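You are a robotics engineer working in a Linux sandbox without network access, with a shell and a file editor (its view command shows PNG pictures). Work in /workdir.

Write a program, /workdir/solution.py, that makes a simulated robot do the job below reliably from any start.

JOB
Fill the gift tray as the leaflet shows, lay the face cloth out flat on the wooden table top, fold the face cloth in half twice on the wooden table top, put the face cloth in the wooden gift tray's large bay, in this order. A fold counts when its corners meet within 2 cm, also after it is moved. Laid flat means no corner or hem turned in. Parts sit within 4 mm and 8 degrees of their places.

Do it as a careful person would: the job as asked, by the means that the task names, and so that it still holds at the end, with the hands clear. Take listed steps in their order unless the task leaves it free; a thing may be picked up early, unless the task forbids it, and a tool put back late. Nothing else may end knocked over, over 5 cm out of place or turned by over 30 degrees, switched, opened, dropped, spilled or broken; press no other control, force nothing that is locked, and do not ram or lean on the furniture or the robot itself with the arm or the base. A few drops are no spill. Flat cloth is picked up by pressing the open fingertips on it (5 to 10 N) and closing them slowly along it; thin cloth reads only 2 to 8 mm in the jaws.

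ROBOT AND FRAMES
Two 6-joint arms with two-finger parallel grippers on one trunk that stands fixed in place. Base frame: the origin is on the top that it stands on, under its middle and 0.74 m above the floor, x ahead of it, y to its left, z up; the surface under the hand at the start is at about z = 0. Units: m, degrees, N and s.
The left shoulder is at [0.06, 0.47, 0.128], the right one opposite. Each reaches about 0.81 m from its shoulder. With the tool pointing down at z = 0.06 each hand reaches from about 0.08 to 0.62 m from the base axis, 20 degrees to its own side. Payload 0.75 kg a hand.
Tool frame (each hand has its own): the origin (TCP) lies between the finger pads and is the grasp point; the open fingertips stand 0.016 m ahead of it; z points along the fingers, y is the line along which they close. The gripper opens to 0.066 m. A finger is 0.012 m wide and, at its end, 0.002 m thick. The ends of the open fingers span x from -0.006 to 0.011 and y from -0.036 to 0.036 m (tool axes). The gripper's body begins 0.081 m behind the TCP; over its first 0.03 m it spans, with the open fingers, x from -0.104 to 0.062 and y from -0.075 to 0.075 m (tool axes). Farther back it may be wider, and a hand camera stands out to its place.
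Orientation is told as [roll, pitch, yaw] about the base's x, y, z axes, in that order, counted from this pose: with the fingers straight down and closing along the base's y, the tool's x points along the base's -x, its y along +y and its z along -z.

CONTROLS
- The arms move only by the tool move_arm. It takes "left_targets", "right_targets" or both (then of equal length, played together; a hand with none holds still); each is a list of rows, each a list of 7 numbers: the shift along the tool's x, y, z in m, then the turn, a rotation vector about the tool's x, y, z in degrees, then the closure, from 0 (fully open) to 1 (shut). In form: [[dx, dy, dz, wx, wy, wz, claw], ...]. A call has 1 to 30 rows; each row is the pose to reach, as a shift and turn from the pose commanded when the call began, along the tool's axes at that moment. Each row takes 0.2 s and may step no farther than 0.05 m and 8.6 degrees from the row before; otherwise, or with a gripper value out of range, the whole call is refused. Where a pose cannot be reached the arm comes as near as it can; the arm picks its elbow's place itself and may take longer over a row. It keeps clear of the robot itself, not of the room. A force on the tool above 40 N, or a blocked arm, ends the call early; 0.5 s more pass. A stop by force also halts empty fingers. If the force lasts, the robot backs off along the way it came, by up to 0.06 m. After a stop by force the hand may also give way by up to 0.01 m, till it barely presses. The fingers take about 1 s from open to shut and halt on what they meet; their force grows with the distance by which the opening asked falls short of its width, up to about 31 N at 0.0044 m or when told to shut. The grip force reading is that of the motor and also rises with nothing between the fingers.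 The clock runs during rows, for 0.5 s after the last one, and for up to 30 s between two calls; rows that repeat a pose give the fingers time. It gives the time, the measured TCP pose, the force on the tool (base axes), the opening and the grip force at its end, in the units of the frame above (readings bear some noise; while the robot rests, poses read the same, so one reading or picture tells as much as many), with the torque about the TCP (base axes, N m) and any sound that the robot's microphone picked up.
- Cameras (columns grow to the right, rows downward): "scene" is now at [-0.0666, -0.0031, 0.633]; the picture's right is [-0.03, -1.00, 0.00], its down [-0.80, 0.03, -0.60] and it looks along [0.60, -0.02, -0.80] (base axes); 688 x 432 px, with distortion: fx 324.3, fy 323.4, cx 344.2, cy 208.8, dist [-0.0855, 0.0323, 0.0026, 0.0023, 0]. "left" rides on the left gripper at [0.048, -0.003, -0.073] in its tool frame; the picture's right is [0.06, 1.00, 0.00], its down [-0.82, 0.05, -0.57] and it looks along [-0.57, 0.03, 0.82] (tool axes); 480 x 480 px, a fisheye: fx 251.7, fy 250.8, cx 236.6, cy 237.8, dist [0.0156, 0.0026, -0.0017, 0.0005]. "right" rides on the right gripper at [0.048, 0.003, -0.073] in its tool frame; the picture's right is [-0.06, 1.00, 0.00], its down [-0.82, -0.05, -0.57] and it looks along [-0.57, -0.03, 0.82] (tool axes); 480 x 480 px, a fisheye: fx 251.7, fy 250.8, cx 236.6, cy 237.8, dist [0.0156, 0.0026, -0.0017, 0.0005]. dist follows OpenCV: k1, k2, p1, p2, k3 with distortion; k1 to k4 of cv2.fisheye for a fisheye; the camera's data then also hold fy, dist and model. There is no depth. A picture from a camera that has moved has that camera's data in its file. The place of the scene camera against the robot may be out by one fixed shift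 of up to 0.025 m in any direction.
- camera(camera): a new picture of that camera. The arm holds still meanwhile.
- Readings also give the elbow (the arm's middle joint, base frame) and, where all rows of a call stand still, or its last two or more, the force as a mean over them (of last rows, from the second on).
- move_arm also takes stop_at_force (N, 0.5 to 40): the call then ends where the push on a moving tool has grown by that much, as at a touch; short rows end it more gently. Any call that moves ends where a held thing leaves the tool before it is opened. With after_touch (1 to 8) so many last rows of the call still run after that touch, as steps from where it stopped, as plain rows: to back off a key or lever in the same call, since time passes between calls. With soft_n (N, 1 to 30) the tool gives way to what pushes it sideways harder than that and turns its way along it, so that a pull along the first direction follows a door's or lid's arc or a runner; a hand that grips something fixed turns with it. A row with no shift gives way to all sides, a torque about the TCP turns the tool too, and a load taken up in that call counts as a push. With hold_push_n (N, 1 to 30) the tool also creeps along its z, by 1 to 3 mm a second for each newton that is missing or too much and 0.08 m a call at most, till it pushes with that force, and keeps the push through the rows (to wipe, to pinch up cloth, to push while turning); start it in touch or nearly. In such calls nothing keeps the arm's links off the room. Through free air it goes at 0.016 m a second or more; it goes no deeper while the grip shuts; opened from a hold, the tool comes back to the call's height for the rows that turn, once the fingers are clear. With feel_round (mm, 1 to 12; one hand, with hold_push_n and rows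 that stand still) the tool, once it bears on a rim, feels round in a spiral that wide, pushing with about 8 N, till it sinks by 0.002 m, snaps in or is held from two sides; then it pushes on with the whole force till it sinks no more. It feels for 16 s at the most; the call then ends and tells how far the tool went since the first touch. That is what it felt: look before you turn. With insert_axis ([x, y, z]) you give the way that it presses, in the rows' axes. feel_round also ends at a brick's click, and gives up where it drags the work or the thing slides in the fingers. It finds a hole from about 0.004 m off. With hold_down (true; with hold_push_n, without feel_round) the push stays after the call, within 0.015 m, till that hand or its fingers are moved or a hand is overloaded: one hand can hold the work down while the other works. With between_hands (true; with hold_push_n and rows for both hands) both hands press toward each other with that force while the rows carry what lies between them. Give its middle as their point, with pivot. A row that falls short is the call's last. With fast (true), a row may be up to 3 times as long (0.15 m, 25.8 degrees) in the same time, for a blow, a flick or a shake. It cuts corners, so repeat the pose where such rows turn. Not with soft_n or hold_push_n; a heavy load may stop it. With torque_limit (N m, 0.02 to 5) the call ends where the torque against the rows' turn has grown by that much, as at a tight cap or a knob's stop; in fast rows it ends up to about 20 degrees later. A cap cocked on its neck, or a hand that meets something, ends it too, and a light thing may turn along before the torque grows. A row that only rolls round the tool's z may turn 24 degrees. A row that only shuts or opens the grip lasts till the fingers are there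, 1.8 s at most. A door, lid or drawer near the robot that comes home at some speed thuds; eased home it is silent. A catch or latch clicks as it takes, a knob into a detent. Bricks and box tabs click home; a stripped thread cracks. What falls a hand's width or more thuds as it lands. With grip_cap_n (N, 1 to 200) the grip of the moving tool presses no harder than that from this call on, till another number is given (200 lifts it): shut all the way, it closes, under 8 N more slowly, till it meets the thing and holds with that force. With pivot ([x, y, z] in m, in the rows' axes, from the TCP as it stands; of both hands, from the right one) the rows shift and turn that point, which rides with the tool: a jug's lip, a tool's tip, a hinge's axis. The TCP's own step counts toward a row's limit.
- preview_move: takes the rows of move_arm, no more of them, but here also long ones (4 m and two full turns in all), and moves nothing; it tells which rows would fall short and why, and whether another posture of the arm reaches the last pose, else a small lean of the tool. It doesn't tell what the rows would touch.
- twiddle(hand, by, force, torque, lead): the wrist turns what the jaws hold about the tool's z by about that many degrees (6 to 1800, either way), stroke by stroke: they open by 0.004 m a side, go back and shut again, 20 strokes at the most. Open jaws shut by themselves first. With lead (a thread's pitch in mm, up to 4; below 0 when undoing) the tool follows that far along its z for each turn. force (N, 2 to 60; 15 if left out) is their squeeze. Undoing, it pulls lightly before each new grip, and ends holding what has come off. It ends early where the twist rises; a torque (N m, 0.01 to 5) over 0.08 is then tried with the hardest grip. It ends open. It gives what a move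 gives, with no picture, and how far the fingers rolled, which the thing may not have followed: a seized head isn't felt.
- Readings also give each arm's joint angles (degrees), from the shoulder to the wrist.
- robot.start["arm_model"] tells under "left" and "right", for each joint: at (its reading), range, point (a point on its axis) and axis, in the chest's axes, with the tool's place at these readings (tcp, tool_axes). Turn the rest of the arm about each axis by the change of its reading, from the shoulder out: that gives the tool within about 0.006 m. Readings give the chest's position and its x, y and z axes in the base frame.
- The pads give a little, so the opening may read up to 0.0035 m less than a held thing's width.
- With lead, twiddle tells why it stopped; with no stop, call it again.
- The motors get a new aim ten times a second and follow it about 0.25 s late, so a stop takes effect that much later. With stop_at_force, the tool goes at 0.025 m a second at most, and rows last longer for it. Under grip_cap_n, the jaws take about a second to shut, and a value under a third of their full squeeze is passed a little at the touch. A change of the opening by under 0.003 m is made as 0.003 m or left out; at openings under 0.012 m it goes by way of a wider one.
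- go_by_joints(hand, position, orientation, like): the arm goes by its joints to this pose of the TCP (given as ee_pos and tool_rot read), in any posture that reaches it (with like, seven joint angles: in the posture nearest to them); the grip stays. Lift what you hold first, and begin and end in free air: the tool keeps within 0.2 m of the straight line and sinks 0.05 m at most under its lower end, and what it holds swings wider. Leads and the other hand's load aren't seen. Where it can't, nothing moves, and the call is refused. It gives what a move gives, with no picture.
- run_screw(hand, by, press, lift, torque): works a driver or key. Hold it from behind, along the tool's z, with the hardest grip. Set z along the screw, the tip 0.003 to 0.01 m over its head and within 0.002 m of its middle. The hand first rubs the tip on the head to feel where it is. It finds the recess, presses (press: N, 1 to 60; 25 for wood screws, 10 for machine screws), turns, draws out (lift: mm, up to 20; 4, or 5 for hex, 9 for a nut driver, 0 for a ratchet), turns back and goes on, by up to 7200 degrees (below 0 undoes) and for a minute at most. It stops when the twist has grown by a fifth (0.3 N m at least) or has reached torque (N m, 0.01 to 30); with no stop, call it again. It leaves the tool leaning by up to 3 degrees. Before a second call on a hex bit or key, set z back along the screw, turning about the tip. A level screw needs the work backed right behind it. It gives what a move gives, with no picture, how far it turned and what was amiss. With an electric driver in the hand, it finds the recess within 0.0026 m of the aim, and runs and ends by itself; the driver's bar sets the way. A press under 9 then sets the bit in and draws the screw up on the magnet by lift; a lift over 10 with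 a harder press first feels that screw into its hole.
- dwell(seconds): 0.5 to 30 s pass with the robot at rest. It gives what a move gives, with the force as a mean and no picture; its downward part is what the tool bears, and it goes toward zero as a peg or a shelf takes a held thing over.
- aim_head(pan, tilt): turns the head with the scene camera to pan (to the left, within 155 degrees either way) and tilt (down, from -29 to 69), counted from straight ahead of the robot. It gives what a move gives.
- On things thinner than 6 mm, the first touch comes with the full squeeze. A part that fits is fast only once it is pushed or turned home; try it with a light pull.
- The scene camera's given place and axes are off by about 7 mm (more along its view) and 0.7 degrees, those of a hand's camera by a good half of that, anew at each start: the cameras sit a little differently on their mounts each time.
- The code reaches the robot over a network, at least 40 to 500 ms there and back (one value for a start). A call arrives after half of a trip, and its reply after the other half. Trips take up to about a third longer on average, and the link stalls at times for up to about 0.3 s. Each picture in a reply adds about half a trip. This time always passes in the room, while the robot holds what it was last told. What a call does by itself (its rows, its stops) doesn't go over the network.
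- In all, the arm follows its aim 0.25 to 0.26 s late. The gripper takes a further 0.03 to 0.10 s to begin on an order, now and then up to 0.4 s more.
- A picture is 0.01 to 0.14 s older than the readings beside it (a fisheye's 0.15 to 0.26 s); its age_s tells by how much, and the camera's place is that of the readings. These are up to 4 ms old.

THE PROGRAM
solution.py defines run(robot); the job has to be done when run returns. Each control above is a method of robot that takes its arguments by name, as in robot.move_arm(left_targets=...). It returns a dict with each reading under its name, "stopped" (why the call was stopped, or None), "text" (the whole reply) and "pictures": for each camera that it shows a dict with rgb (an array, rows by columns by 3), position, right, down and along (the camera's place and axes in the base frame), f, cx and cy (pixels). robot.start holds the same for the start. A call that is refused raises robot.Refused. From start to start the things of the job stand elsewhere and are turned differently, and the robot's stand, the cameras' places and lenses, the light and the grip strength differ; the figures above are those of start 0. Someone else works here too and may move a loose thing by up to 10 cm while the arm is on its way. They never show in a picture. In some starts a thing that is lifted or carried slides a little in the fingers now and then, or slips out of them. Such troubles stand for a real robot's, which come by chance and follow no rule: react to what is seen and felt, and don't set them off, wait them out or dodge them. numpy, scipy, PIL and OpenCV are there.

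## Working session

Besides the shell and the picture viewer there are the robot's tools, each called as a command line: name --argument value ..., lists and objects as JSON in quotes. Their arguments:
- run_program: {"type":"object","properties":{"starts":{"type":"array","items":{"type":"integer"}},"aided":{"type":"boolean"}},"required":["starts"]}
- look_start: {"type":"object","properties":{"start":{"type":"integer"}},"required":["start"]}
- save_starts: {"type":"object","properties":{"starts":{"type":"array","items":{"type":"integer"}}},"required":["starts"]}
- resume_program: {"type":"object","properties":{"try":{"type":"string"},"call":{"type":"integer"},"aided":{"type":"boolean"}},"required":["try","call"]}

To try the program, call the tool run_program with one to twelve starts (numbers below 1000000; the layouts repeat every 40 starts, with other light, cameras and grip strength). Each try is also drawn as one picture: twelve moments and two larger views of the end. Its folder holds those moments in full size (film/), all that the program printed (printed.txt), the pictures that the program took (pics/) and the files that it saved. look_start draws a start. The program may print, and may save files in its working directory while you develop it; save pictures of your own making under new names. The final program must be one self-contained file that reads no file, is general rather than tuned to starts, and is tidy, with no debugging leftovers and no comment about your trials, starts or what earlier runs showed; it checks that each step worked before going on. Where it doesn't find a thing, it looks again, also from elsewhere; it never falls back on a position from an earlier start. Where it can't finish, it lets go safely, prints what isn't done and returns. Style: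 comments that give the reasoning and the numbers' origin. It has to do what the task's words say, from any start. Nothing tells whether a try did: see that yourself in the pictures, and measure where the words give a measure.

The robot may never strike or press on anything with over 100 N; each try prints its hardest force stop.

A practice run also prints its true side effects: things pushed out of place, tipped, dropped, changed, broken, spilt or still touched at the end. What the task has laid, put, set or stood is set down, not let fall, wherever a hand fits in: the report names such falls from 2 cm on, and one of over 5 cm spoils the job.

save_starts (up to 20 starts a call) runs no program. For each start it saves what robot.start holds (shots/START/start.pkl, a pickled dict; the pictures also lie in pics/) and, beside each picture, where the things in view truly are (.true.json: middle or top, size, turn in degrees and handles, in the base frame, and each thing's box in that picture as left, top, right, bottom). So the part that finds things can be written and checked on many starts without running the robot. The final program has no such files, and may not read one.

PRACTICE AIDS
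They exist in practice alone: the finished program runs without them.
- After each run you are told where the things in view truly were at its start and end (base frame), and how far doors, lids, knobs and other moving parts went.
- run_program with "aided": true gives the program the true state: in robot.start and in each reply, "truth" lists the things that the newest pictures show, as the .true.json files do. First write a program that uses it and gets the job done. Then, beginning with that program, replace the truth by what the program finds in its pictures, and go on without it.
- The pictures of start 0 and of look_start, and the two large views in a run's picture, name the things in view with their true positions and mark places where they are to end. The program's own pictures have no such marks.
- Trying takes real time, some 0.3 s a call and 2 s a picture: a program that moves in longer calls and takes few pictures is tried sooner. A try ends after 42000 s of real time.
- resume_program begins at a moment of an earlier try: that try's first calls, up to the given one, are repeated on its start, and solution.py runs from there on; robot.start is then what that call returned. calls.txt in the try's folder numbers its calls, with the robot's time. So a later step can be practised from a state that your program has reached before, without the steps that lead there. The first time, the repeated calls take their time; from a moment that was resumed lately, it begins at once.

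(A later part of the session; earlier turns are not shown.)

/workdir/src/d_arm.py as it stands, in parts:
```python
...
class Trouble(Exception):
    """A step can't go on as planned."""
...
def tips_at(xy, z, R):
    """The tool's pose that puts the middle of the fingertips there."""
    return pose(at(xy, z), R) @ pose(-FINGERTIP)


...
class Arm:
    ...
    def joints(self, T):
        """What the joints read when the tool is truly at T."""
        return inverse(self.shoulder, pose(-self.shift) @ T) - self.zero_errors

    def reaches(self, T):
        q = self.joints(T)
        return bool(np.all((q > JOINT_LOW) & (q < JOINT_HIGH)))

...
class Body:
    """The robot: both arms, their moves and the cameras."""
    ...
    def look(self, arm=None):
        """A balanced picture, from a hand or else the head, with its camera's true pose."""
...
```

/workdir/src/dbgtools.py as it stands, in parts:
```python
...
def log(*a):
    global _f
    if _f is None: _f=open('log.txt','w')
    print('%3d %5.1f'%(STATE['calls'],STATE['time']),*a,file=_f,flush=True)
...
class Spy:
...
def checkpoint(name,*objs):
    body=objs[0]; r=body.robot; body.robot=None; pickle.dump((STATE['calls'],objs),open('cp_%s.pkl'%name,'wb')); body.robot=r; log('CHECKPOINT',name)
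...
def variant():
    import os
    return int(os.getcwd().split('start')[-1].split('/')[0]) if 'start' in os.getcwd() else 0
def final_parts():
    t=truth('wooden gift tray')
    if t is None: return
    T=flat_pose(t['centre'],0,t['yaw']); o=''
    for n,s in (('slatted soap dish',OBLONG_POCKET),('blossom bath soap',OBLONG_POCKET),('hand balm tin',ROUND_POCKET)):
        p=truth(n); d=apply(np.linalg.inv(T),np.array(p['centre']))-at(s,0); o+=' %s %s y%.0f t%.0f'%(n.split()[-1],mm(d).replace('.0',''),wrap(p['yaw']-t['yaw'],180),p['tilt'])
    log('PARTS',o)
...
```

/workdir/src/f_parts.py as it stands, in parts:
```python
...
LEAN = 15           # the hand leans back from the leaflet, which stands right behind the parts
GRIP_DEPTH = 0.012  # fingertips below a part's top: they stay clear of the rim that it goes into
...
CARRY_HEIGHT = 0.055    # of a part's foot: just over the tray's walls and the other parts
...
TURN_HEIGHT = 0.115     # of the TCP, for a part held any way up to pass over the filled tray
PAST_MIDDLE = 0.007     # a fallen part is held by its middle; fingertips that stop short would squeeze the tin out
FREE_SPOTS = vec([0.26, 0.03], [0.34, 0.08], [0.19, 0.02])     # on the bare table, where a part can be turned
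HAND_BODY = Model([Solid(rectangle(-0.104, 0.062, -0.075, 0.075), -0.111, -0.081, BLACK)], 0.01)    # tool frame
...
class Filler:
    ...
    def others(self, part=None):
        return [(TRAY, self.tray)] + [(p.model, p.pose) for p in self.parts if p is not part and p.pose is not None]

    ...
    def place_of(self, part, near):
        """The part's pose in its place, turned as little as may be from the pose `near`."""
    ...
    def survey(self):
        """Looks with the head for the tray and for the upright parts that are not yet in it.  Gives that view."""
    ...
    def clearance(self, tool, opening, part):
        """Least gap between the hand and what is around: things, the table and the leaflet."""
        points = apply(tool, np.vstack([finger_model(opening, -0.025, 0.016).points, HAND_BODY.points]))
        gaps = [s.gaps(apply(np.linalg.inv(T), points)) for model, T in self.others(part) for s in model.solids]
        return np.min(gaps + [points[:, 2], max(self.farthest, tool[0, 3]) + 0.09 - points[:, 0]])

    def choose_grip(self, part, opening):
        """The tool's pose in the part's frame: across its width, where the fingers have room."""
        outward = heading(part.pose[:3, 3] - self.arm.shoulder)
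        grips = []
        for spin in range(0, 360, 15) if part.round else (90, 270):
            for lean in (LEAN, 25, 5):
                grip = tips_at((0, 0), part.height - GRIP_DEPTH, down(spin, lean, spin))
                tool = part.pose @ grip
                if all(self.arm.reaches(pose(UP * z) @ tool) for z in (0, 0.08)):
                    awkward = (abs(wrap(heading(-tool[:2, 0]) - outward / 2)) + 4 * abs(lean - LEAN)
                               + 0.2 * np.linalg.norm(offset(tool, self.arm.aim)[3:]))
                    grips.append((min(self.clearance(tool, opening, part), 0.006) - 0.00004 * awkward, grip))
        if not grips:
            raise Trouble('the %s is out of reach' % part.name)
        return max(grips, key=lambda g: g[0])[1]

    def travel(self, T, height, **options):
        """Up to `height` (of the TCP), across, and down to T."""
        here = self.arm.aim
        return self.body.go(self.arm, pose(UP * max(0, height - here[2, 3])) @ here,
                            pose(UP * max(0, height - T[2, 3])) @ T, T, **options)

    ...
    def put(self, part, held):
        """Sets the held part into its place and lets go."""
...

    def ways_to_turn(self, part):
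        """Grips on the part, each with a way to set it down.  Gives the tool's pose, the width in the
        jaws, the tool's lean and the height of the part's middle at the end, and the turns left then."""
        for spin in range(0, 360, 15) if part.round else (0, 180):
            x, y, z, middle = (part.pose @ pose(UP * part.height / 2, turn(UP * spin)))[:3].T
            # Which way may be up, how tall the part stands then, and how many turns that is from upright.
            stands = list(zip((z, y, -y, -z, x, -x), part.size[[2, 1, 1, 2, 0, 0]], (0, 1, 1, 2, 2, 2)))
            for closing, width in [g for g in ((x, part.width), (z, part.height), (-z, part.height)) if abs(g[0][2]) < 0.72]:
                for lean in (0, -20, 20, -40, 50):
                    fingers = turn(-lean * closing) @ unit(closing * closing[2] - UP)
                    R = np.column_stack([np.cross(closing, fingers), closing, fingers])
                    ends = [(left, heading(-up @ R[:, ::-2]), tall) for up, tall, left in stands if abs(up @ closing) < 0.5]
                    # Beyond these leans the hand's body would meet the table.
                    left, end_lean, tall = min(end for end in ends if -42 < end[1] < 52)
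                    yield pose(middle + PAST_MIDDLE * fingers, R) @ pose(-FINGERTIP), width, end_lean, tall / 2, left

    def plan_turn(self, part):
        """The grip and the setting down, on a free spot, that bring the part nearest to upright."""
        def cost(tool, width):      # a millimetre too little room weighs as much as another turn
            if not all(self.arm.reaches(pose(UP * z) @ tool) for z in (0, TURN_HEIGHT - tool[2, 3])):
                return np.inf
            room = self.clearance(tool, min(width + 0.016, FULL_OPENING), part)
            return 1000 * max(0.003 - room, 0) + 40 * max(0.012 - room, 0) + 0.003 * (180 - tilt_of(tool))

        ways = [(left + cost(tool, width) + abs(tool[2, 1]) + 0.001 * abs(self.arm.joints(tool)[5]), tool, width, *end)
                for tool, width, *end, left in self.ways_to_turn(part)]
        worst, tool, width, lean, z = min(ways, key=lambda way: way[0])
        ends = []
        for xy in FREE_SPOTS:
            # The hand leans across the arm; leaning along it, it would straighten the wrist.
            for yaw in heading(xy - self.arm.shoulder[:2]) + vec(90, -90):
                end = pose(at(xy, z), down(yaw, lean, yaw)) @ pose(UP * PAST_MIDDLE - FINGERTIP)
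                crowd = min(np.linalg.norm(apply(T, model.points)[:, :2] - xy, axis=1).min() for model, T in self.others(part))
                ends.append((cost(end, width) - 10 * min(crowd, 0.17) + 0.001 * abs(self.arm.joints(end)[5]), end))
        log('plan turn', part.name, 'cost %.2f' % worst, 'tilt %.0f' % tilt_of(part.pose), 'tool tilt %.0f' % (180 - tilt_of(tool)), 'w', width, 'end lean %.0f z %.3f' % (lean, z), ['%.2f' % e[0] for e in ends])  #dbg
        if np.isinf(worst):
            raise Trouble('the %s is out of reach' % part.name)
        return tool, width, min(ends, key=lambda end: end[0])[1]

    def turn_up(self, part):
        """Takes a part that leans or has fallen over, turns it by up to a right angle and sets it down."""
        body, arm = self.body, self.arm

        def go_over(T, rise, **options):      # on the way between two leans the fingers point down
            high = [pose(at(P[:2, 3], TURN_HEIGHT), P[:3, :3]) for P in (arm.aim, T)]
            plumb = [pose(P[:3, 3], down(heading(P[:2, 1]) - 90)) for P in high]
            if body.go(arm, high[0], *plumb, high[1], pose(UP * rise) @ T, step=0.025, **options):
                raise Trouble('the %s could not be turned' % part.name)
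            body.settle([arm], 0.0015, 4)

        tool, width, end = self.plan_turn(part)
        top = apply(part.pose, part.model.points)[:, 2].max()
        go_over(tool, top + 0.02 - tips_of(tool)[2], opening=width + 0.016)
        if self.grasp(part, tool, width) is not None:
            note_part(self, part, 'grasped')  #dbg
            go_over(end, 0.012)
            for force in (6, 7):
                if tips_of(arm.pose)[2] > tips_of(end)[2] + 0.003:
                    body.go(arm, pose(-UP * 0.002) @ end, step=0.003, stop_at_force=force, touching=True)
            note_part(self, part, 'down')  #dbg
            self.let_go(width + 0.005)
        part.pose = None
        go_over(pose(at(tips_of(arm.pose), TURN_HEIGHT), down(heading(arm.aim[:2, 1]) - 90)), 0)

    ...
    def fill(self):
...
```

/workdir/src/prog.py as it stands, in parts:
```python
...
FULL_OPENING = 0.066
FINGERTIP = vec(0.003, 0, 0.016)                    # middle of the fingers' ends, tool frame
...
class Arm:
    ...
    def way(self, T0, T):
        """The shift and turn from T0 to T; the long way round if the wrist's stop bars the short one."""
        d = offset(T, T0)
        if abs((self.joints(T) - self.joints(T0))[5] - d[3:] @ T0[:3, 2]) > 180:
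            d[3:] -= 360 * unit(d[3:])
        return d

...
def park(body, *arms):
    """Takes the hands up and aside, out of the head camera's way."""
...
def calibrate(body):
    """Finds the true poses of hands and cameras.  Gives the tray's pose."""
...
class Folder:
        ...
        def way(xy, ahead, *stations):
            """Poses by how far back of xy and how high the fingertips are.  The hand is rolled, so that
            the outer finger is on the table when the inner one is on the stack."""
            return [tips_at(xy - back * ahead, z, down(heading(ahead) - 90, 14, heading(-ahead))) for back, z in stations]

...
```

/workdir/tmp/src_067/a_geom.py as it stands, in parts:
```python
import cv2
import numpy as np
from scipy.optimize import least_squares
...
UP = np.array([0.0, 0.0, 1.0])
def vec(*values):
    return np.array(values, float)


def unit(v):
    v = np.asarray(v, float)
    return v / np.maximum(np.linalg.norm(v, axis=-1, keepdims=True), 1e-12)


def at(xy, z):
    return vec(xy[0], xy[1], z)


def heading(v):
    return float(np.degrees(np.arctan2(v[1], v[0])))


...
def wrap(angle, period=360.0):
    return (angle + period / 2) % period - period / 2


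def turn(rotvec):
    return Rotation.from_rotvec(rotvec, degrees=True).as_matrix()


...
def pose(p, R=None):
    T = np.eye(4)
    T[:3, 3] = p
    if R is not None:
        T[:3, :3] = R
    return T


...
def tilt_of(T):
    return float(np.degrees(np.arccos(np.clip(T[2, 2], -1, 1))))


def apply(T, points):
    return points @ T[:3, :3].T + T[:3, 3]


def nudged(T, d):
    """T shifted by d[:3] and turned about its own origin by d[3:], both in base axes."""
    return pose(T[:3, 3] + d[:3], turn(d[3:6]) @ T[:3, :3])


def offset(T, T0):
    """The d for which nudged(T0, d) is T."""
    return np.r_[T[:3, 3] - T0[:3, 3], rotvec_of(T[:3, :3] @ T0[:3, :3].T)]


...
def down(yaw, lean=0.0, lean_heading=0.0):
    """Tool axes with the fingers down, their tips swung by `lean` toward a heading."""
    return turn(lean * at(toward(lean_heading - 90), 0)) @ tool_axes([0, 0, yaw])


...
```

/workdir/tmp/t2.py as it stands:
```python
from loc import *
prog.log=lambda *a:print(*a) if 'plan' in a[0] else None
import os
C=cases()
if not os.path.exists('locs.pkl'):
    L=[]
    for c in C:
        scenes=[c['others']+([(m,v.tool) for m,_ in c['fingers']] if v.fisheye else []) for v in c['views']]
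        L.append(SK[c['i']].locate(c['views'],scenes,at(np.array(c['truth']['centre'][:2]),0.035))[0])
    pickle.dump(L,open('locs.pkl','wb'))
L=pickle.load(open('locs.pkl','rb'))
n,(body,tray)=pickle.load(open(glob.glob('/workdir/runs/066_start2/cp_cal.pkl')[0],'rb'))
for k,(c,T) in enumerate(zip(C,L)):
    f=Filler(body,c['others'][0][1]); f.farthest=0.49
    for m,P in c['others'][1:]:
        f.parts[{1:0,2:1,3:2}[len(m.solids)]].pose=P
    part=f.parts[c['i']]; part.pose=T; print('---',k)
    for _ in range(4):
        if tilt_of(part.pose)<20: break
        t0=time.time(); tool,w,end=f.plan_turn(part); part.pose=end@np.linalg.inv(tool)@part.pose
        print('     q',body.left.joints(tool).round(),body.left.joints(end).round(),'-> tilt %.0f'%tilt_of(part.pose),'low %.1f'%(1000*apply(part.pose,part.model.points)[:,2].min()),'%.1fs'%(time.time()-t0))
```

```bash
cd /workdir && python3 - <<'EOF'
p='src/f_parts.py'; s=open(p).read()
a=s.index("    def ways_to_turn(self, part):"); b=s.index("    def turn_up(self, part):")
s=s[:a]+'''    def ways_to_turn(self, part):
        """Grips on the part, each with its best way down.  Gives a cost, counted in turns that are left to
        do, the tool's pose, the width in the jaws, and the tool's lean and the part's height at the end."""
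        for spin in range(0, 360, 15) if part.round else (0, 180):
            x, y, z, middle = (part.pose @ pose(UP * part.height / 2, turn(UP * spin)))[:3].T
            # Which way may be up, how tall the part stands then, and how many turns that is from upright.
            stands = list(zip((z, y, -y, -z, x, -x), part.size[[2, 1, 1, 2, 0, 0]], (0, 1, 1, 2, 2, 2)))
            jaws = [(way, width) for way, width in ((x, part.width), (z, part.height), (-z, part.height)) if abs(way[2]) < 0.72]
            shifts = [0 * y] + [OFF_MIDDLE * y, -OFF_MIDDLE * y, 0.012 * UP] * (not part.round)
            for (closing, width), shift, lean in itertools.product(jaws, shifts, (0, -20, 20, -40, 50)):
                fingers = turn(-lean * closing) @ unit(closing * closing[2] - UP)
                R = np.column_stack([np.cross(closing, fingers), closing, fingers])
                ends = [(left, heading(-up @ R[:, ::-2]), tall) for up, tall, left in stands if abs(up @ closing) < 0.5]
                # Beyond these leans the hand's body would meet the table.
                left, end_lean, tall = min(end for end in ends if -42 < end[1] < 52)
                yield (left + 1.5 * shift.any() + abs(closing[2]) + 0.003 * (abs(lean) + abs(end_lean)),
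                       pose(middle + shift + PAST_MIDDLE * fingers, R) @ pose(-FINGERTIP), width, end_lean, tall)

    def plan_turn(self, part):
        """The tool's pose and the jaws' width for the grip, and its pose for setting the part down on
        a free spot, that bring it nearest to upright."""
        def cost(tool, width):      # a millimetre too little room weighs as much as another turn
            if not all(self.arm.reaches(pose(UP * z) @ tool) for z in (0, TURN_HEIGHT - tool[2, 3])):
                return np.inf
            room = self.clearance(tool, min(width + 0.016, FULL_OPENING), part)
            return 1000 * max(0.003 - room, 0) + 40 * max(0.012 - room, 0) + 0.001 * abs(self.arm.joints(tool)[5])

        def free_radius(xy):        # a leaning hand needs 0.17 m
            return min(0.17, *[np.linalg.norm(apply(T, model.points)[:, :2] - xy, axis=1).min() for model, T in self.others(part)])

        _, tool, width, lean, tall = min(self.ways_to_turn(part), key=lambda way: way[0] + cost(*way[1:3]))
        if np.isinf(cost(tool, width)):
            raise Trouble('the %s is out of reach' % part.name)
        # Leaning along the arm would straighten the wrist, so the part's width is laid along the arm.
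        xy = max(FREE_SPOTS, key=free_radius)
        yaws = heading(xy - self.arm.shoulder[:2]) + vec(90, -90, 90 * (width == part.width))
        middle = apply(np.linalg.inv(tool) @ part.pose, UP * part.height / 2)
        ends = [pose(at(xy, tall / 2), down(yaw, lean, yaw)) @ pose(-middle) for yaw in yaws]
        log('plan turn', part.name, 'cost %.2f+%.2f' % (_, cost(tool, width)), 'tilt %.0f' % tilt_of(part.pose), 'tool tilt %.0f' % (180 - tilt_of(tool)), 'w', width, 'end lean %.0f' % lean, xy)  #dbg
        return tool, width, min(ends, key=lambda end: cost(end, width))

'''+s[b:]
s=s.replace('''FREE_SPOTS =''','''OFF_MIDDLE = 0.018      # so far along a part it may be gripped, where a neighbour leaves no room at its middle
FREE_SPOTS =''')
s=s.replace('''        for spin in range(0, 360, 15) if part.round else (90, 270):
            for lean in (LEAN, 25, 5):
                grip = tips_at((0, 0), part.height - GRIP_DEPTH, down(spin, lean, spin))
                tool = part.pose @ grip
                if all(self.arm.reaches(pose(UP * z) @ tool) for z in (0, 0.08)):
                    awkward = (abs(wrap(heading(-tool[:2, 0]) - outward / 2)) + 4 * abs(lean - LEAN)
                               + 0.2 * np.linalg.norm(offset(tool, self.arm.aim)[3:]))
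                    grips.append((min(self.clearance(tool, opening, part), 0.006) - 0.00004 * awkward, grip))
''','''        spins, shifts = (range(0, 360, 15), [0]) if part.round else ((90, 270), (0, OFF_MIDDLE, -OFF_MIDDLE))
        for spin, shift, lean in itertools.product(spins, shifts, (LEAN, 25, 5)):
            grip = tips_at((0, shift), part.height - GRIP_DEPTH, down(spin, lean, spin))
            tool = part.pose @ grip
            if all(self.arm.reaches(pose(UP * z) @ tool) for z in (0, 0.08)):
                awkward = (abs(wrap(heading(-tool[:2, 0]) - outward / 2)) + 4 * abs(lean - LEAN) + 100 * (shift != 0)
                           + 0.2 * np.linalg.norm(offset(tool, self.arm.aim)[3:]))
                grips.append((min(self.clearance(tool, opening, part), 0.006) - 0.00004 * awkward, grip))
''')
open(p,'w').write(s)
p='src/a_geom.py'; s=open(p).read()
s=s.replace("import cv2\n","import itertools\n\nimport cv2\n",1); open(p,'w').write(s)
EOF
cat > tmp/main_drop2.py <<'EOF'
def run(robot):
    body=Body(Spy(robot)); tray=calibrate(body); f=Filler(body,tray); v=variant(); rng=np.random.default_rng(v); arm=body.left
    f.survey(); forced=v%40>=30; left={'soap dish':int(v%3==0),'soap':int(v%3!=0),'tin':1+(v%2)}; put=f.put
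    def dropper(part,held):
        if not left[part.name]: return put(part,held)
        left[part.name]-=1; origin=arm.pose@held
        goal=f.place_of(part,pose(np.zeros(3),down(0,LEAN))@held); u=rng.uniform(0.35,0.8)
        P=goal.copy(); P[:3,3]=at(origin[:2,3]+u*(goal-origin)[:2,3],CARRY_HEIGHT+0.01*(part is not f.dish))
        T=P@np.linalg.inv(held)
        if forced: T=nudged(T,np.r_[0,0,0.03+0.02*rng.random(),rng.choice([-50,50]),0,0])
        if not arm.reaches(T): T=P@np.linalg.inv(held)
        f.travel(T,T[2,3],step=0.025); body.grip([arm],FULL_OPENING); log('DROP',part.name); checkpoint('drop%d'%STATE['calls'],body,tray)
    f.put=dropper
    try: f.fill()
    except Trouble as e: log('GAVE UP',e)
    park(body,arm); body.look(); final_parts()
EOF
python3 build.py dev tmp/main_drop2.py; cd tmp; python3 t2.py | grep -v "^     q" | cut -c1-100 | awk '/---/{printf "\n%s ",$2} !/---/{printf "| %s ", substr($0,11)}' | sed 's/tool tilt/tt/g; s/end lean/el/g; s/\[[^]]*\]//g; s/cost //g' 
```

```text
0 | soap 0.13+0.08 tilt 37 tt 1 w 0.043 el 37  
1 | tin 1.32+1.11 tilt 177 tt 50 w 0.046 el -41  | tin 0.27+0.06 tilt 90 tt 40 w 0.046 el 50  
2 | soap 3.01+1.49 tilt 76 tt 51 w 0.026 el -40  | soap 1.00+0.00 tilt 90 tt 0 w 0.043 el -0  | soap 0.27+0.06 tilt 90 tt 40 w 0.043 el 50  
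3 | tin 0.31+0.16 tilt 88 tt 40 w 0.046 el 48  
4 | tin 1.14+0.04 tilt 92 tt 20 w 0.046 el -18  | tin 0.27+0.06 tilt 90 tt 40 w 0.046 el 50  
5 | soap dish 0.27+0.11 tilt 23 tt 23 w 0.0555 el -0  
6 | tin 1.15+0.34 tilt 98 tt 8 w 0.034 el -1  | tin 0.27+0.06 tilt 90 tt 40 w 0.046 el 50  
7 | soap dish 0.49+0.06 tilt 35 tt 31 w 0.0555 el -6  
8 | soap 2.16+0.01 tilt 178 tt 20 w 0.043 el 21  | soap 1.27+0.36 tilt 180 tt 40 w 0.043 el 50  | soap 0.27+0.06 tilt 90 tt 40 w 0.043 el 50  
9 | tin 1.06+0.13 tilt 93 tt 3 w 0.034 el 4  | tin 0.27+0.06 tilt 90 tt 40 w 0.046 el 50  
10 | soap dish 2.94+0.41 tilt 79 tt 51 w 0.032 el -34  | soap dish 1.00+0.00 tilt 90 tt 0 w 0.0555 el -0  | soap dish 0.27+0.06 tilt 90 tt 40 w 0.0555 el 50  
11 | soap 2.04+0.24 tilt 177 tt 2 w 0.043 el -1  | soap 1.27+0.36 tilt 180 tt 40 w 0.043 el 50  | soap 0.27+0.06 tilt 90 tt 40 w 0.043 el 50  
12 | tin 1.03+0.03 tilt 93 tt 1 w 0.046 el 3  | tin 0.27+0.06 tilt 90 tt 40 w 0.046 el 50  
13 | soap 3.66+4.48 tilt 177 tt 20 w 0.043 el 22  | soap 1.27+0.36 tilt 180 tt 40 w 0.043 el 50  | soap 0.27+0.06 tilt 90 tt 40 w 0.043 el 50  
14 | tin 1.04+0.18 tilt 94 tt 2 w 0.046 el 4  | tin 0.27+0.06 tilt 90 tt 40 w 0.046 el 50  
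15 | soap 0.15+0.10 tilt 38 tt 2 w 0.043 el 38  
16 | tin 1.27+0.20 tilt 179 tt 40 w 0.046 el 51  | tin 0.27+0.06 tilt 90 tt 40 w 0.046 el 50  
17 | tin 1.30+0.81 tilt 177 tt 40 w 0.046 el 48  | tin 0.27+0.06 tilt 90 tt 40 w 0.046 el 50  
18 | soap dish 0.10+0.23 tilt 29 tt 20 w 0.0555 el -9  
19 | tin 1.03+0.08 tilt 91 tt 1 w 0.034 el 5  | tin 0.27+0.06 tilt 90 tt 40 w 0.046 el 50  
20 | tin 1.15+0.06 tilt 79 tt 7 w 0.046 el -11  | tin 0.27+0.06 tilt 90 tt 40 w 0.046 el 50  
21 | soap 2.99+0.28 tilt 167 tt 42 w 0.043 el 48  | soap 0.27+0.06 tilt 90 tt 40 w 0.043 el 50  
22 | tin 0.11+0.19 tilt 33 tt 1 w 0.046 el -33  
```

run_program --starts '[1,4,6,13,31,33]' --aided true

```text
start 1: the program crashed; ended at 396 s after 246 calls; force stops 0; side effects: none; picture: runs/068_start1/film.png
truly, at the start (base frame, m): wooden gift tray middle [0.316, 0.44, 0.018], turned -90.0 degrees; slatted soap dish middle [0.486, 0.535, 0.024], turned -90.0 degrees; blossom bath soap middle [0.5, 0.456, 0.021], turned 0.0 degrees; hand balm tin middle [0.52, 0.246, 0.017], turned -67.0 degrees; face cloth middle [0.419, -0.371, 0.007], its own corners [[0.399, -0.419, 0.008], [0.55, -0.534, 0.024], [0.338, -0.333, 0.008], [0.325, -0.194, 0.003]], 62% lying open; wooden table top top [0.346, 0.12, 0.0], turned -90.0 degrees; wooden gift tray's large bay top [0.316, 0.487, 0.006], turned -90.0 degrees; gift board middle [0.486, 0.45, 0.004], turned -90.0 degrees; bath gift leaflet middle [0.636, 0.55, 0.133], turned -90.0 degrees
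truly, at the end (base frame, m): wooden gift tray middle [0.316, 0.44, 0.018], turned -90.0 degrees; slatted soap dish middle [0.353, 0.34, 0.022], turned -91.0 degrees; blossom bath soap middle [0.397, 0.389, 0.044], turned 88.0 degrees; hand balm tin middle [0.52, 0.246, 0.017], turned -67.0 degrees; face cloth middle [0.419, -0.371, 0.007], its own corners [[0.399, -0.419, 0.008], [0.55, -0.534, 0.024], [0.338, -0.333, 0.008], [0.325, -0.194, 0.003]], 62% lying open; wooden table top top [0.346, 0.12, 0.0], turned -90.0 degrees; wooden gift tray's large bay top [0.316, 0.487, 0.006], turned -90.0 degrees; microwave door middle [0.346, -0.804, 0.311], turned to 0.0 degrees (shut 0.0, open 100.0); top left sink unit drawer middle [0.375, -0.891, 0.047], slid to 0.0 (shut 0.0, open 0.475)
truly, parts that move: microwave door turns from 0 (shut) to 100 (open) degrees: 0 at the start, 0 to 0 on the way, 0 at the end; top left sink unit drawer slides from 0 (shut) to 475 (open) mm: 0 at the start, 0 to 0 on the way, 0 at the end
Trying again, since an arm is held up
Trying again, since an arm is held up
Trying again, since an arm is held up
Trying again, since an arm is held up
Trying again, since the left hand cannot reach [-0.07 -0.05  0.14]
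Trying again, since an arm is held up
Trying again, since the left hand cannot reach [-0.03  0.05  0.15]
Trying again, since the left hand cannot reach [-0.03  0.05  0.15]
Trying again, since the left hand cannot reach [-0.03  0.05  0.15]
Trying again, since the left hand cannot reach [-0.03  0.05  0.15]
Trying again, since the left hand cannot reach [-0.03  0.05  0.15]
Trying again, since the left hand cannot reach [-0.03  0.05  0.15]
Trying again, since the left hand cannot reach [-0.03  0.05  0.15]
Trying again, since the left hand cannot reach [-0.03  0.05  0.15]
Trying again, since the left hand cannot reach [-0.03  0.05  0.15]
Trying again, since the left hand cannot reach [-0.03  0.05  0.15]
Trying again, since the left hand cannot reach [-0.03  0.05  0.15]
Trying again, since the left hand cannot reach [-0.03  0.05  0.15]
Trying again, since the left hand cannot reach [-0.03  0.05  0.15]
Trying again, since the left hand cannot reach [-0.03  0.05  0.15]
Trying again, since the left hand cannot reach [-0.03  0.05  0.15]
Trying again, since the left hand cannot reach [-0.03  0.05  0.15]
Traceback (most recent call last):
  File "solution.py", line 18, in run
    park(body,arm); body.look(); final_parts()
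    ~~~~^^^^^^^^^^
  File "/workdir/src/prog.py", line 870, in park
    if goals and body.move(goals):
                 ~~~~~~~~~^^^^^^^
  File "/workdir/src/prog.py", line 747, in move
    plans = {arm: list(zip(arm.commands([T for T, _ in path[1:]]), path[1:])) for arm, path in paths.items()}
                           ~~~~~~~~~~~~^^^^^^^^^^^^^^^^^^^^^^^^^^
  File "/workdir/src/prog.py", line 697, in commands
    raise Trouble('the %s hand cannot reach %s' % (self.side, T[:3, 3].round(2)))
prog.Trouble: the left hand cannot reach [-0.03  0.05  0.15]

start 4: the program ran to its end; ended at 322 s after 239 calls; force stops 0; side effects: none; picture: runs/068_start4/film.png
truly, at the start (base frame, m): wooden gift tray middle [0.316, 0.44, 0.018], turned -90.0 degrees; slatted soap dish middle [0.486, 0.535, 0.024], turned -90.0 degrees; blossom bath soap middle [0.486, 0.445, 0.021], turned -90.0 degrees; hand balm tin middle [0.513, 0.206, 0.017], turned 143.0 degrees; face cloth middle [0.466, -0.383, 0.007], its own corners [[0.457, -0.434, 0.008], [0.628, -0.515, 0.024], [0.38, -0.362, 0.008], [0.337, -0.228, 0.003]], 62% lying open; wooden table top top [0.346, 0.12, 0.0], turned -90.0 degrees; wooden gift tray's large bay top [0.316, 0.487, 0.006], turned -90.0 degrees
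truly, at the end (base frame, m): wooden gift tray middle [0.316, 0.44, 0.018], turned -90.0 degrees; slatted soap dish middle [0.35, 0.341, 0.022], turned -90.0 degrees; blossom bath soap middle [0.35, 0.341, 0.045], turned -90.0 degrees; hand balm tin middle [0.26, 0.34, 0.023], turned 136.0 degrees; face cloth middle [0.466, -0.383, 0.007], its own corners [[0.457, -0.434, 0.008], [0.628, -0.515, 0.024], [0.38, -0.362, 0.008], [0.337, -0.228, 0.003]], 62% lying open; wooden table top top [0.346, 0.12, 0.0], turned -90.0 degrees; wooden gift tray's large bay top [0.316, 0.487, 0.006], turned -90.0 degrees; microwave door middle [0.346, -0.804, 0.311], turned to 0.0 degrees (shut 0.0, open 100.0); gift board middle [0.486, 0.45, 0.004], turned -90.0 degrees; bath gift leaflet middle [0.643, 0.548, 0.133], turned -89.0 degrees
truly, parts that move: microwave door turns from 0 (shut) to 100 (open) degrees: 0 at the start, 0 to 0 on the way, 0 at the end; top left sink unit drawer slides from 0 (shut) to 475 (open) mm: 0 at the start, 0 to 0 on the way, 0 at the end

start 6: the program crashed; ended at 292 s after 150 calls; force stops 4, the hardest at 61 N; side effects: none; picture: runs/068_start6/film.png
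truly, at the start (base frame, m): wooden gift tray middle [0.316, 0.44, 0.018], turned -90.0 degrees; slatted soap dish middle [0.474, 0.566, 0.02], turned -170.0 degrees; blossom bath soap middle [0.486, 0.445, 0.021], turned -90.0 degrees; hand balm tin middle [0.499, 0.38, 0.025], turned 95.0 degrees; face cloth middle [0.404, -0.35, 0.007], its own corners [[0.391, -0.401, 0.008], [0.554, -0.497, 0.024], [0.32, -0.323, 0.008], [0.289, -0.185, 0.003]], 61% lying open; wooden table top top [0.346, 0.12, 0.0], turned -90.0 degrees; wooden gift tray's large bay top [0.316, 0.487, 0.006], turned -90.0 degrees; gift board middle [0.486, 0.45, 0.004], turned -90.0 degrees; bath gift leaflet middle [0.636, 0.55, 0.133], turned -90.0 degrees
truly, at the end (base frame, m): wooden gift tray middle [0.319, 0.44, 0.018], turned -90.0 degrees; slatted soap dish middle [0.373, 0.682, 0.028], turned 38.0 degrees; blossom bath soap middle [0.486, 0.445, 0.021], turned -90.0 degrees; hand balm tin middle [0.499, 0.38, 0.025], turned 95.0 degrees; face cloth middle [0.404, -0.35, 0.007], its own corners [[0.391, -0.401, 0.008], [0.554, -0.497, 0.024], [0.32, -0.323, 0.008], [0.289, -0.185, 0.003]], 61% lying open; wooden table top top [0.346, 0.12, 0.0], turned -90.0 degrees; wooden gift tray's large bay top [0.319, 0.487, 0.006], turned -90.0 degrees; gift board middle [0.486, 0.45, 0.004], turned -90.0 degrees; bath gift leaflet middle [0.636, 0.55, 0.133], turned -90.0 degrees; microwave door middle [0.346, -0.804, 0.311], turned to 0.0 degrees (shut 0.0, open 100.0); microwave turntable middle [0.512, -0.812, 0.219], turned to 0.0 degrees (shut 0.0, open 90.0); top left sink unit drawer middle [0.375, -0.891, 0.047], slid to 0.0 (shut 0.0, open 0.475)
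truly, parts that move: microwave door turns from 0 (shut) to 100 (open) degrees: 0 at the start, 0 to 0 on the way, 0 at the end; top left sink unit drawer slides from 0 (shut) to 475 (open) mm: 0 at the start, 0 to 0 on the way, 0 at the end; microwave turntable turns from 0 (shut) to 90 (open) degrees: 0 at the start, 0 to 0 on the way, 0 at the end
Trying again, since an arm is held up
Trying again, since the soap dish could not be turned
Traceback (most recent call last):
  File "solution.py", line 16, in run
    try: f.fill()
         ~~~~~~^^
  File "/workdir/src/prog.py", line 1371, in fill
    self.advance(due[0])
    ~~~~~~~~~~~~^^^^^^^^
  File "/workdir/src/prog.py", line 1354, in advance
    self.locate(part)
    ~~~~~~~~~~~^^^^^^
  File "/workdir/src/prog.py", line 1091, in locate
    head = self.survey()
  File "/workdir/src/prog.py", line 1079, in survey
    park(self.body, self.arm)
    ~~~~^^^^^^^^^^^^^^^^^^^^^
  File "/workdir/src/prog.py", line 870, in park
    if goals and body.move(goals):
                 ~~~~~~~~~^^^^^^^
  File "/workdir/src/prog.py", line 749, in move
    stopped = self.play({arm: plan[first:first + 30] for arm, plan in plans.items()}, options)
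  File "/workdir/src/prog.py", line 764, in play
    stopped = self.hear(self.robot.move_arm(**targets, **options))['stopped']
                        ~~~~~~~~~~~~~~~~~~~^^^^^^^^^^^^^^^^^^^^^^
  File "/workdir/src/prog.py", line 1946, in g
    r=f(**k); STATE['calls']+=1; s._see(r); s._rec(n,k,r); return r
Refused: row 1 steps farther than a row can; nothing moved

start 13: the program ran to its end; ended at 531 s after 298 calls; force stops 0; side effects: none; picture: runs/068_start13/film.png
truly, at the start (base frame, m): wooden gift tray middle [0.31, 0.454, 0.018], turned -90.0 degrees; slatted soap dish middle [0.486, 0.535, 0.024], turned -90.0 degrees; blossom bath soap middle [0.486, 0.445, 0.021], turned -90.0 degrees; hand balm tin middle [0.375, 0.233, 0.017], turned 13.0 degrees; face cloth middle [0.367, -0.361, 0.007], its own corners [[0.35, -0.41, 0.008], [0.504, -0.519, 0.024], [0.285, -0.326, 0.008], [0.266, -0.187, 0.003]], 62% lying open; wooden table top top [0.346, 0.12, 0.0], turned -90.0 degrees; wooden gift tray's large bay top [0.31, 0.501, 0.006], turned -90.0 degrees; microwave door middle [0.346, -0.804, 0.311], turned to 0.0 degrees (shut 0.0, open 100.0); gift board middle [0.486, 0.45, 0.004], turned -90.0 degrees
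truly, at the end (base frame, m): wooden gift tray middle [0.31, 0.45, 0.018], turned -89.0 degrees; slatted soap dish middle [0.348, 0.351, 0.022], turned -89.0 degrees; blossom bath soap middle [0.346, 0.352, 0.045], turned -89.0 degrees; hand balm tin middle [0.254, 0.35, 0.023], turned -9.0 degrees; face cloth middle [0.367, -0.361, 0.007], its own corners [[0.35, -0.41, 0.008], [0.504, -0.519, 0.024], [0.285, -0.326, 0.008], [0.266, -0.187, 0.003]], 62% lying open; wooden table top top [0.346, 0.12, 0.0], turned -90.0 degrees; wooden gift tray's large bay top [0.31, 0.497, 0.006], turned -89.0 degrees; microwave door middle [0.346, -0.804, 0.311], turned to 0.0 degrees (shut 0.0, open 100.0); gift board middle [0.486, 0.45, 0.004], turned -90.0 degrees; microwave turntable middle [0.511, -0.812, 0.219], turned to 0.0 degrees (shut 0.0, open 90.0); bath gift leaflet middle [0.636, 0.55, 0.133], turned -90.0 degrees; top left sink unit drawer middle [0.375, -0.891, 0.047], slid to 0.0 (shut 0.0, open 0.475)
truly, parts that move: microwave door turns from 0 (shut) to 100 (open) degrees: 0 at the start, 0 to 0 on the way, 0 at the end; top left sink unit drawer slides from 0 (shut) to 475 (open) mm: 0 at the start, 0 to 0 on the way, 0 at the end; microwave turntable turns from 0 (shut) to 90 (open) degrees: 0 at the start, 0 to 0 on the way, 0 at the end

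start 31: the program ran to its end; ended at 665 s after 408 calls; force stops 0; side effects: none; picture: runs/068_start31/film.png
truly, at the start (base frame, m): wooden gift tray middle [0.31, 0.438, 0.018], turned -91.0 degrees; slatted soap dish middle [0.486, 0.535, 0.024], turned -90.0 degrees; blossom bath soap middle [0.485, 0.409, 0.021], turned 80.0 degrees; hand balm tin middle [0.467, 0.294, 0.021], turned -165.0 degrees; face cloth middle [0.471, -0.375, 0.007], its own corners [[0.458, -0.426, 0.008], [0.622, -0.521, 0.024], [0.387, -0.348, 0.008], [0.355, -0.211, 0.003]], 62% lying open; wooden table top top [0.346, 0.12, 0.0], turned -90.0 degrees; wooden gift tray's large bay top [0.311, 0.485, 0.006], turned -91.0 degrees; microwave door middle [0.346, -0.804, 0.311], turned to 0.0 degrees (shut 0.0, open 100.0); gift board middle [0.486, 0.45, 0.004], turned -90.0 degrees
truly, at the end (base frame, m): wooden gift tray middle [0.311, 0.437, 0.018], turned -91.0 degrees; slatted soap dish middle [0.345, 0.337, 0.022], turned -91.0 degrees; blossom bath soap middle [0.344, 0.338, 0.045], turned 89.0 degrees; hand balm tin middle [0.253, 0.338, 0.023], turned -97.0 degrees; face cloth middle [0.471, -0.375, 0.007], its own corners [[0.458, -0.426, 0.008], [0.622, -0.521, 0.024], [0.387, -0.348, 0.008], [0.355, -0.211, 0.003]], 62% lying open; wooden table top top [0.346, 0.12, 0.0], turned -90.0 degrees; wooden gift tray's large bay top [0.312, 0.484, 0.006], turned -91.0 degrees; microwave door middle [0.346, -0.804, 0.311], turned to 0.0 degrees (shut 0.0, open 100.0); gift board middle [0.486, 0.45, 0.004], turned -90.0 degrees; bath gift leaflet middle [0.636, 0.55, 0.133], turned -90.0 degrees; top left sink unit drawer middle [0.375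, -0.891, 0.047], slid to 0.0 (shut 0.0, open 0.475)
truly, parts that move: microwave door turns from 0 (shut) to 100 (open) degrees: 0 at the start, 0 to 0 on the way, 0 at the end; top left sink unit drawer slides from 0 (shut) to 475 (open) mm: 0 at the start, 0 to 0 on the way, 0 at the end

start 33: the program crashed; ended at 477 s after 209 calls; force stops 1, the hardest at 48 N; side effects: none; picture: runs/068_start33/film.png
truly, at the start (base frame, m): wooden gift tray middle [0.316, 0.34, 0.018], turned -90.0 degrees; slatted soap dish middle [0.486, 0.435, 0.024], turned -90.0 degrees; blossom bath soap middle [0.476, 0.332, 0.021], turned 104.0 degrees; hand balm tin middle [0.468, 0.232, 0.025], turned -146.0 degrees; face cloth middle [0.409, -0.477, 0.007], its own corners [[0.414, -0.529, 0.008], [0.6, -0.563, 0.024], [0.32, -0.48, 0.008], [0.244, -0.362, 0.003]], 62% lying open; wooden table top top [0.346, 0.02, 0.0], turned -90.0 degrees; wooden gift tray's large bay top [0.316, 0.387, 0.006], turned -90.0 degrees; gift board middle [0.486, 0.35, 0.004], turned -90.0 degrees
truly, at the end (base frame, m): wooden gift tray middle [0.314, 0.34, 0.018], turned -90.0 degrees; slatted soap dish middle [0.191, 0.014, 0.016], turned -74.0 degrees; blossom bath soap middle [0.476, 0.332, 0.021], turned 104.0 degrees; hand balm tin middle [0.468, 0.232, 0.025], turned -146.0 degrees; face cloth middle [0.409, -0.477, 0.007], its own corners [[0.414, -0.529, 0.008], [0.6, -0.563, 0.024], [0.32, -0.48, 0.008], [0.244, -0.362, 0.003]], 62% lying open; wooden table top top [0.346, 0.02, 0.0], turned -90.0 degrees; wooden gift tray's large bay top [0.314, 0.387, 0.006], turned -90.0 degrees; microwave door middle [0.346, -0.904, 0.311], turned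 to 0.0 degrees (shut 0.0, open 100.0)
truly, parts that move: microwave door turns from 0 (shut) to 100 (open) degrees: 0 at the start, 0 to 0 on the way, 0 at the end
Traceback (most recent call last):
  File "solution.py", line 16, in run
    try: f.fill()
         ~~~~~~^^
  File "/workdir/src/prog.py", line 1371, in fill
    self.advance(due[0])
    ~~~~~~~~~~~~^^^^^^^^
  File "/workdir/src/prog.py", line 1354, in advance
    self.locate(part)
    ~~~~~~~~~~~^^^^^^
  File "/workdir/src/prog.py", line 1091, in locate
    head = self.survey()
  File "/workdir/src/prog.py", line 1079, in survey
    park(self.body, self.arm)
    ~~~~^^^^^^^^^^^^^^^^^^^^^
  File "/workdir/src/prog.py", line 870, in park
    if goals and body.move(goals):
                 ~~~~~~~~~^^^^^^^
  File "/workdir/src/prog.py", line 749, in move
    stopped = self.play({arm: plan[first:first + 30] for arm, plan in plans.items()}, options)
  File "/workdir/src/prog.py", line 764, in play
    stopped = self.hear(self.robot.move_arm(**targets, **options))['stopped']
                        ~~~~~~~~~~~~~~~~~~~^^^^^^^^^^^^^^^^^^^^^^
  File "/workdir/src/prog.py", line 1946, in g
    r=f(**k); STATE['calls']+=1; s._see(r); s._rec(n,k,r); return r
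Refused: row 1 steps farther than a row can; nothing moved
```

```bash
cd /workdir; for s in 4 13 31; do echo == $s; grep -E "DROP|LOCATED|plan turn|part (grasped|down)|TROUBLE|RESULT|PARTS|left the" runs/068_start$s/log.txt | cut -c1-130; done
```

```text
== 4
 77 101.5 RESULT soap dish [-1.7 0.5 0.8](-0.3 0.1 -0.0)
 91 119.0 DROP soap
 91 119.0 RESULT soap None
103 142.7 LOCATED soap 0.38 4 [372.8 416.3 19.7] tilt 5 /0 err [1.1 0.2 0.7]
146 198.6 RESULT soap [3.0 0.2 0.3](-0.1 1.4 -0.2)
156 212.0    l 11 aim [467.7 228.8 94.9] err [101.7 -52.5 -6.2](-0.1 0.1 0.5) w 0.0000 stopped in row 6 (left hand): the held thin
157 213.7 DROP tin
157 213.7 RESULT tin None
169 237.2 LOCATED tin 0.55 4 [513.5 194.1 18.8] tilt 3 /0 err [-0.1 1.0 1.8]
198 277.4 RESULT tin [0.8 0.1 -0.6](-0.1 -1.0 -0.0)
233 314.9 RESULT soap [-0.0 -0.1 0.7](-0.6 0.1 -0.1)
239 322.0 PARTS  dish [-1 -2.3 22] y0 t0 soap [-1 -2.3 45] y0 t0 tin [-0 -0 23] y46 t0
== 13
 91 141.2 RESULT soap dish [-1.1 -0.3 1.2](0.0 -1.6 0.4)
107 165.4 DROP soap
107 165.4 RESULT soap None
119 192.0 LOCATED soap 0.35 4 [390.6 379.6 50.7] tilt 8 /4 err [1.9 2.2 -0.3]
150 240.9 RESULT soap [-0.0 1.4 0.5](0.2 -0.1 -0.0)
161 259.0 DROP tin
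161 259.0 RESULT tin None
173 284.8 LOCATED tin 0.65 4 [247.6 348.9 29.0] tilt 81 /88 err [-0.1 -4.6 0.0]
173 284.8 plan turn tin cost 1.16+0.72 tilt 81 tool tilt 9 w 0.034 end lean 1 [0.26 0.03]
179 302.8    part grasped middle in tool [-3.8 2.6 -8.2] tilt 95 [-0.005, 0.065]
186 316.4    part down middle in tool [0.4 -4.1 -7.4] tilt 86 [-0.002, 0.066]
202 347.4 LOCATED tin 0.79 3 [260.5 21.4 22.2] tilt 90 /88 err [6.9 -1.2 -0.8]
202 347.4 plan turn tin cost 0.34+0.08 tilt 90 tool tilt 40 w 0.046 end lean 50 [0.26 0.03]
209 363.7    part grasped middle in tool [3.2 3.7 -1.9] tilt 88 [-0.011, 0.057]
217 377.9    part down middle in tool [1.7 2.7 -9.7] tilt 2 [0.008, 0.044]
233 410.4 LOCATED tin 0.58 3 [264.0 29.6 17.5] tilt 0 /0 err [6.4 -0.9 0.5]
244 431.4 DROP tin
244 431.4 RESULT tin None
256 457.4 LOCATED tin 0.58 4 [242.9 269.8 17.5] tilt 1 /0 err [3.3 -0.8 0.5]
292 520.8 RESULT tin [-0.0 0.6 -0.7](0.3 -0.7 0.0)
298 529.8 PARTS  dish [-0.4 -0 22] y0 t0 soap [-1.4 -2 45] y0 t0 tin [-1 -1.7 23] y80 t0
== 31
 71  96.0 RESULT soap dish [-1.1 1.0 0.3](0.6 0.5 -0.4)
 82 112.3 DROP soap
 82 112.3 RESULT soap None
 94 136.6 LOCATED soap 0.36 4 [326.6 440.0 39.7] tilt 89 /90 err [-0.2 1.5 -2.3]
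 94 136.6 plan turn soap cost 0.27+0.15 tilt 89 tool tilt 50 w 0.043 end lean -39 [0.26 0.03]
100 158.8    part grasped middle in tool [-4.1 0.2 -8.6] tilt 90 [0.006, 0.077]
109 175.4    part down middle in tool [-3.2 0.4 -7.7] tilt 3 [0.002, 0.031]
123 202.6 LOCATED soap 0.37 3 [263.7 30.4 16.2] tilt 12 /0 err [-0.1 0.9 3.2]
153 249.4 LOCATED soap 0.48 3 [315.1 -3.0 15.4] tilt 13 /0 err [0.3 0.5 2.4]
188 294.6 RESULT soap [-0.4 -0.1 1.1](-0.2 0.4 -0.4)
201 313.4 DROP tin
201 313.4 RESULT tin None
213 337.2 LOCATED tin 0.43 4 [329.9 357.5 75.3] tilt 5 /0 err [1.2 2.0 0.3]
226 361.8 DROP tin
226 361.8 RESULT tin None
238 385.2 LOCATED tin 0.81 4 [256.1 458.2 22.0] tilt 178 /180 err [0.3 0.7 -1.0]
238 385.2 plan turn tin cost 2.01+0.15 tilt 178 tool tilt 0 w 0.046 end lean -2 [0.26 0.03]
244 399.6    part grasped middle in tool [-1.1 -0.7 -11.2] tilt 180 [0.006, 0.04]
252 413.2    part down middle in tool [-1.0 0.7 -10.2] tilt 178 [0.004, 0.041]
266 438.5 LOCATED tin 0.82 3 [259.8 27.2 17.3] tilt 175 /180 err [-1.0 0.7 0.3]
266 438.5 plan turn tin cost 1.26+0.21 tilt 175 tool tilt 40 w 0.046 end lean 45 [0.26 0.03]
275 460.2    part grasped middle in tool [-3.6 0.0 -2.3] tilt 180 [0.0, 0.034]
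284 479.8    part down middle in tool [-0.5 0.2 -1.7] tilt 94 [-0.008, 0.057]
299 507.4 LOCATED tin 0.78 3 [261.1 27.8 22.5] tilt 92 /88 err [1.3 -0.7 -0.5]
299 507.4 plan turn tin cost 0.31+0.06 tilt 92 tool tilt 40 w 0.046 end lean 52 [0.26 0.03]
303 518.9    part grasped middle in tool [2.8 -0.3 -9.7] tilt 88 [-0.009, 0.056]
308 528.6    part down middle in tool [4.0 0.2 -11.2] tilt 0 [0.0, 0.034]
324 558.0 LOCATED tin 0.57 3 [256.9 25.8 18.5] tilt 1 /0 err [1.2 0.3 1.5]
367 616.5 RESULT tin [-0.3 0.2 -0.1](0.2 -0.3 -0.0)
402 656.8 RESULT soap dish [-1.9 -0.6 -0.8](-2.5 3.7 -0.6)
408 664.7 PARTS  dish [-0.6 -0.6 22] y0 t0 soap [-1.6 -1.6 45] y0 t0 tin [-0 -0.3 23] y-6 t0
```

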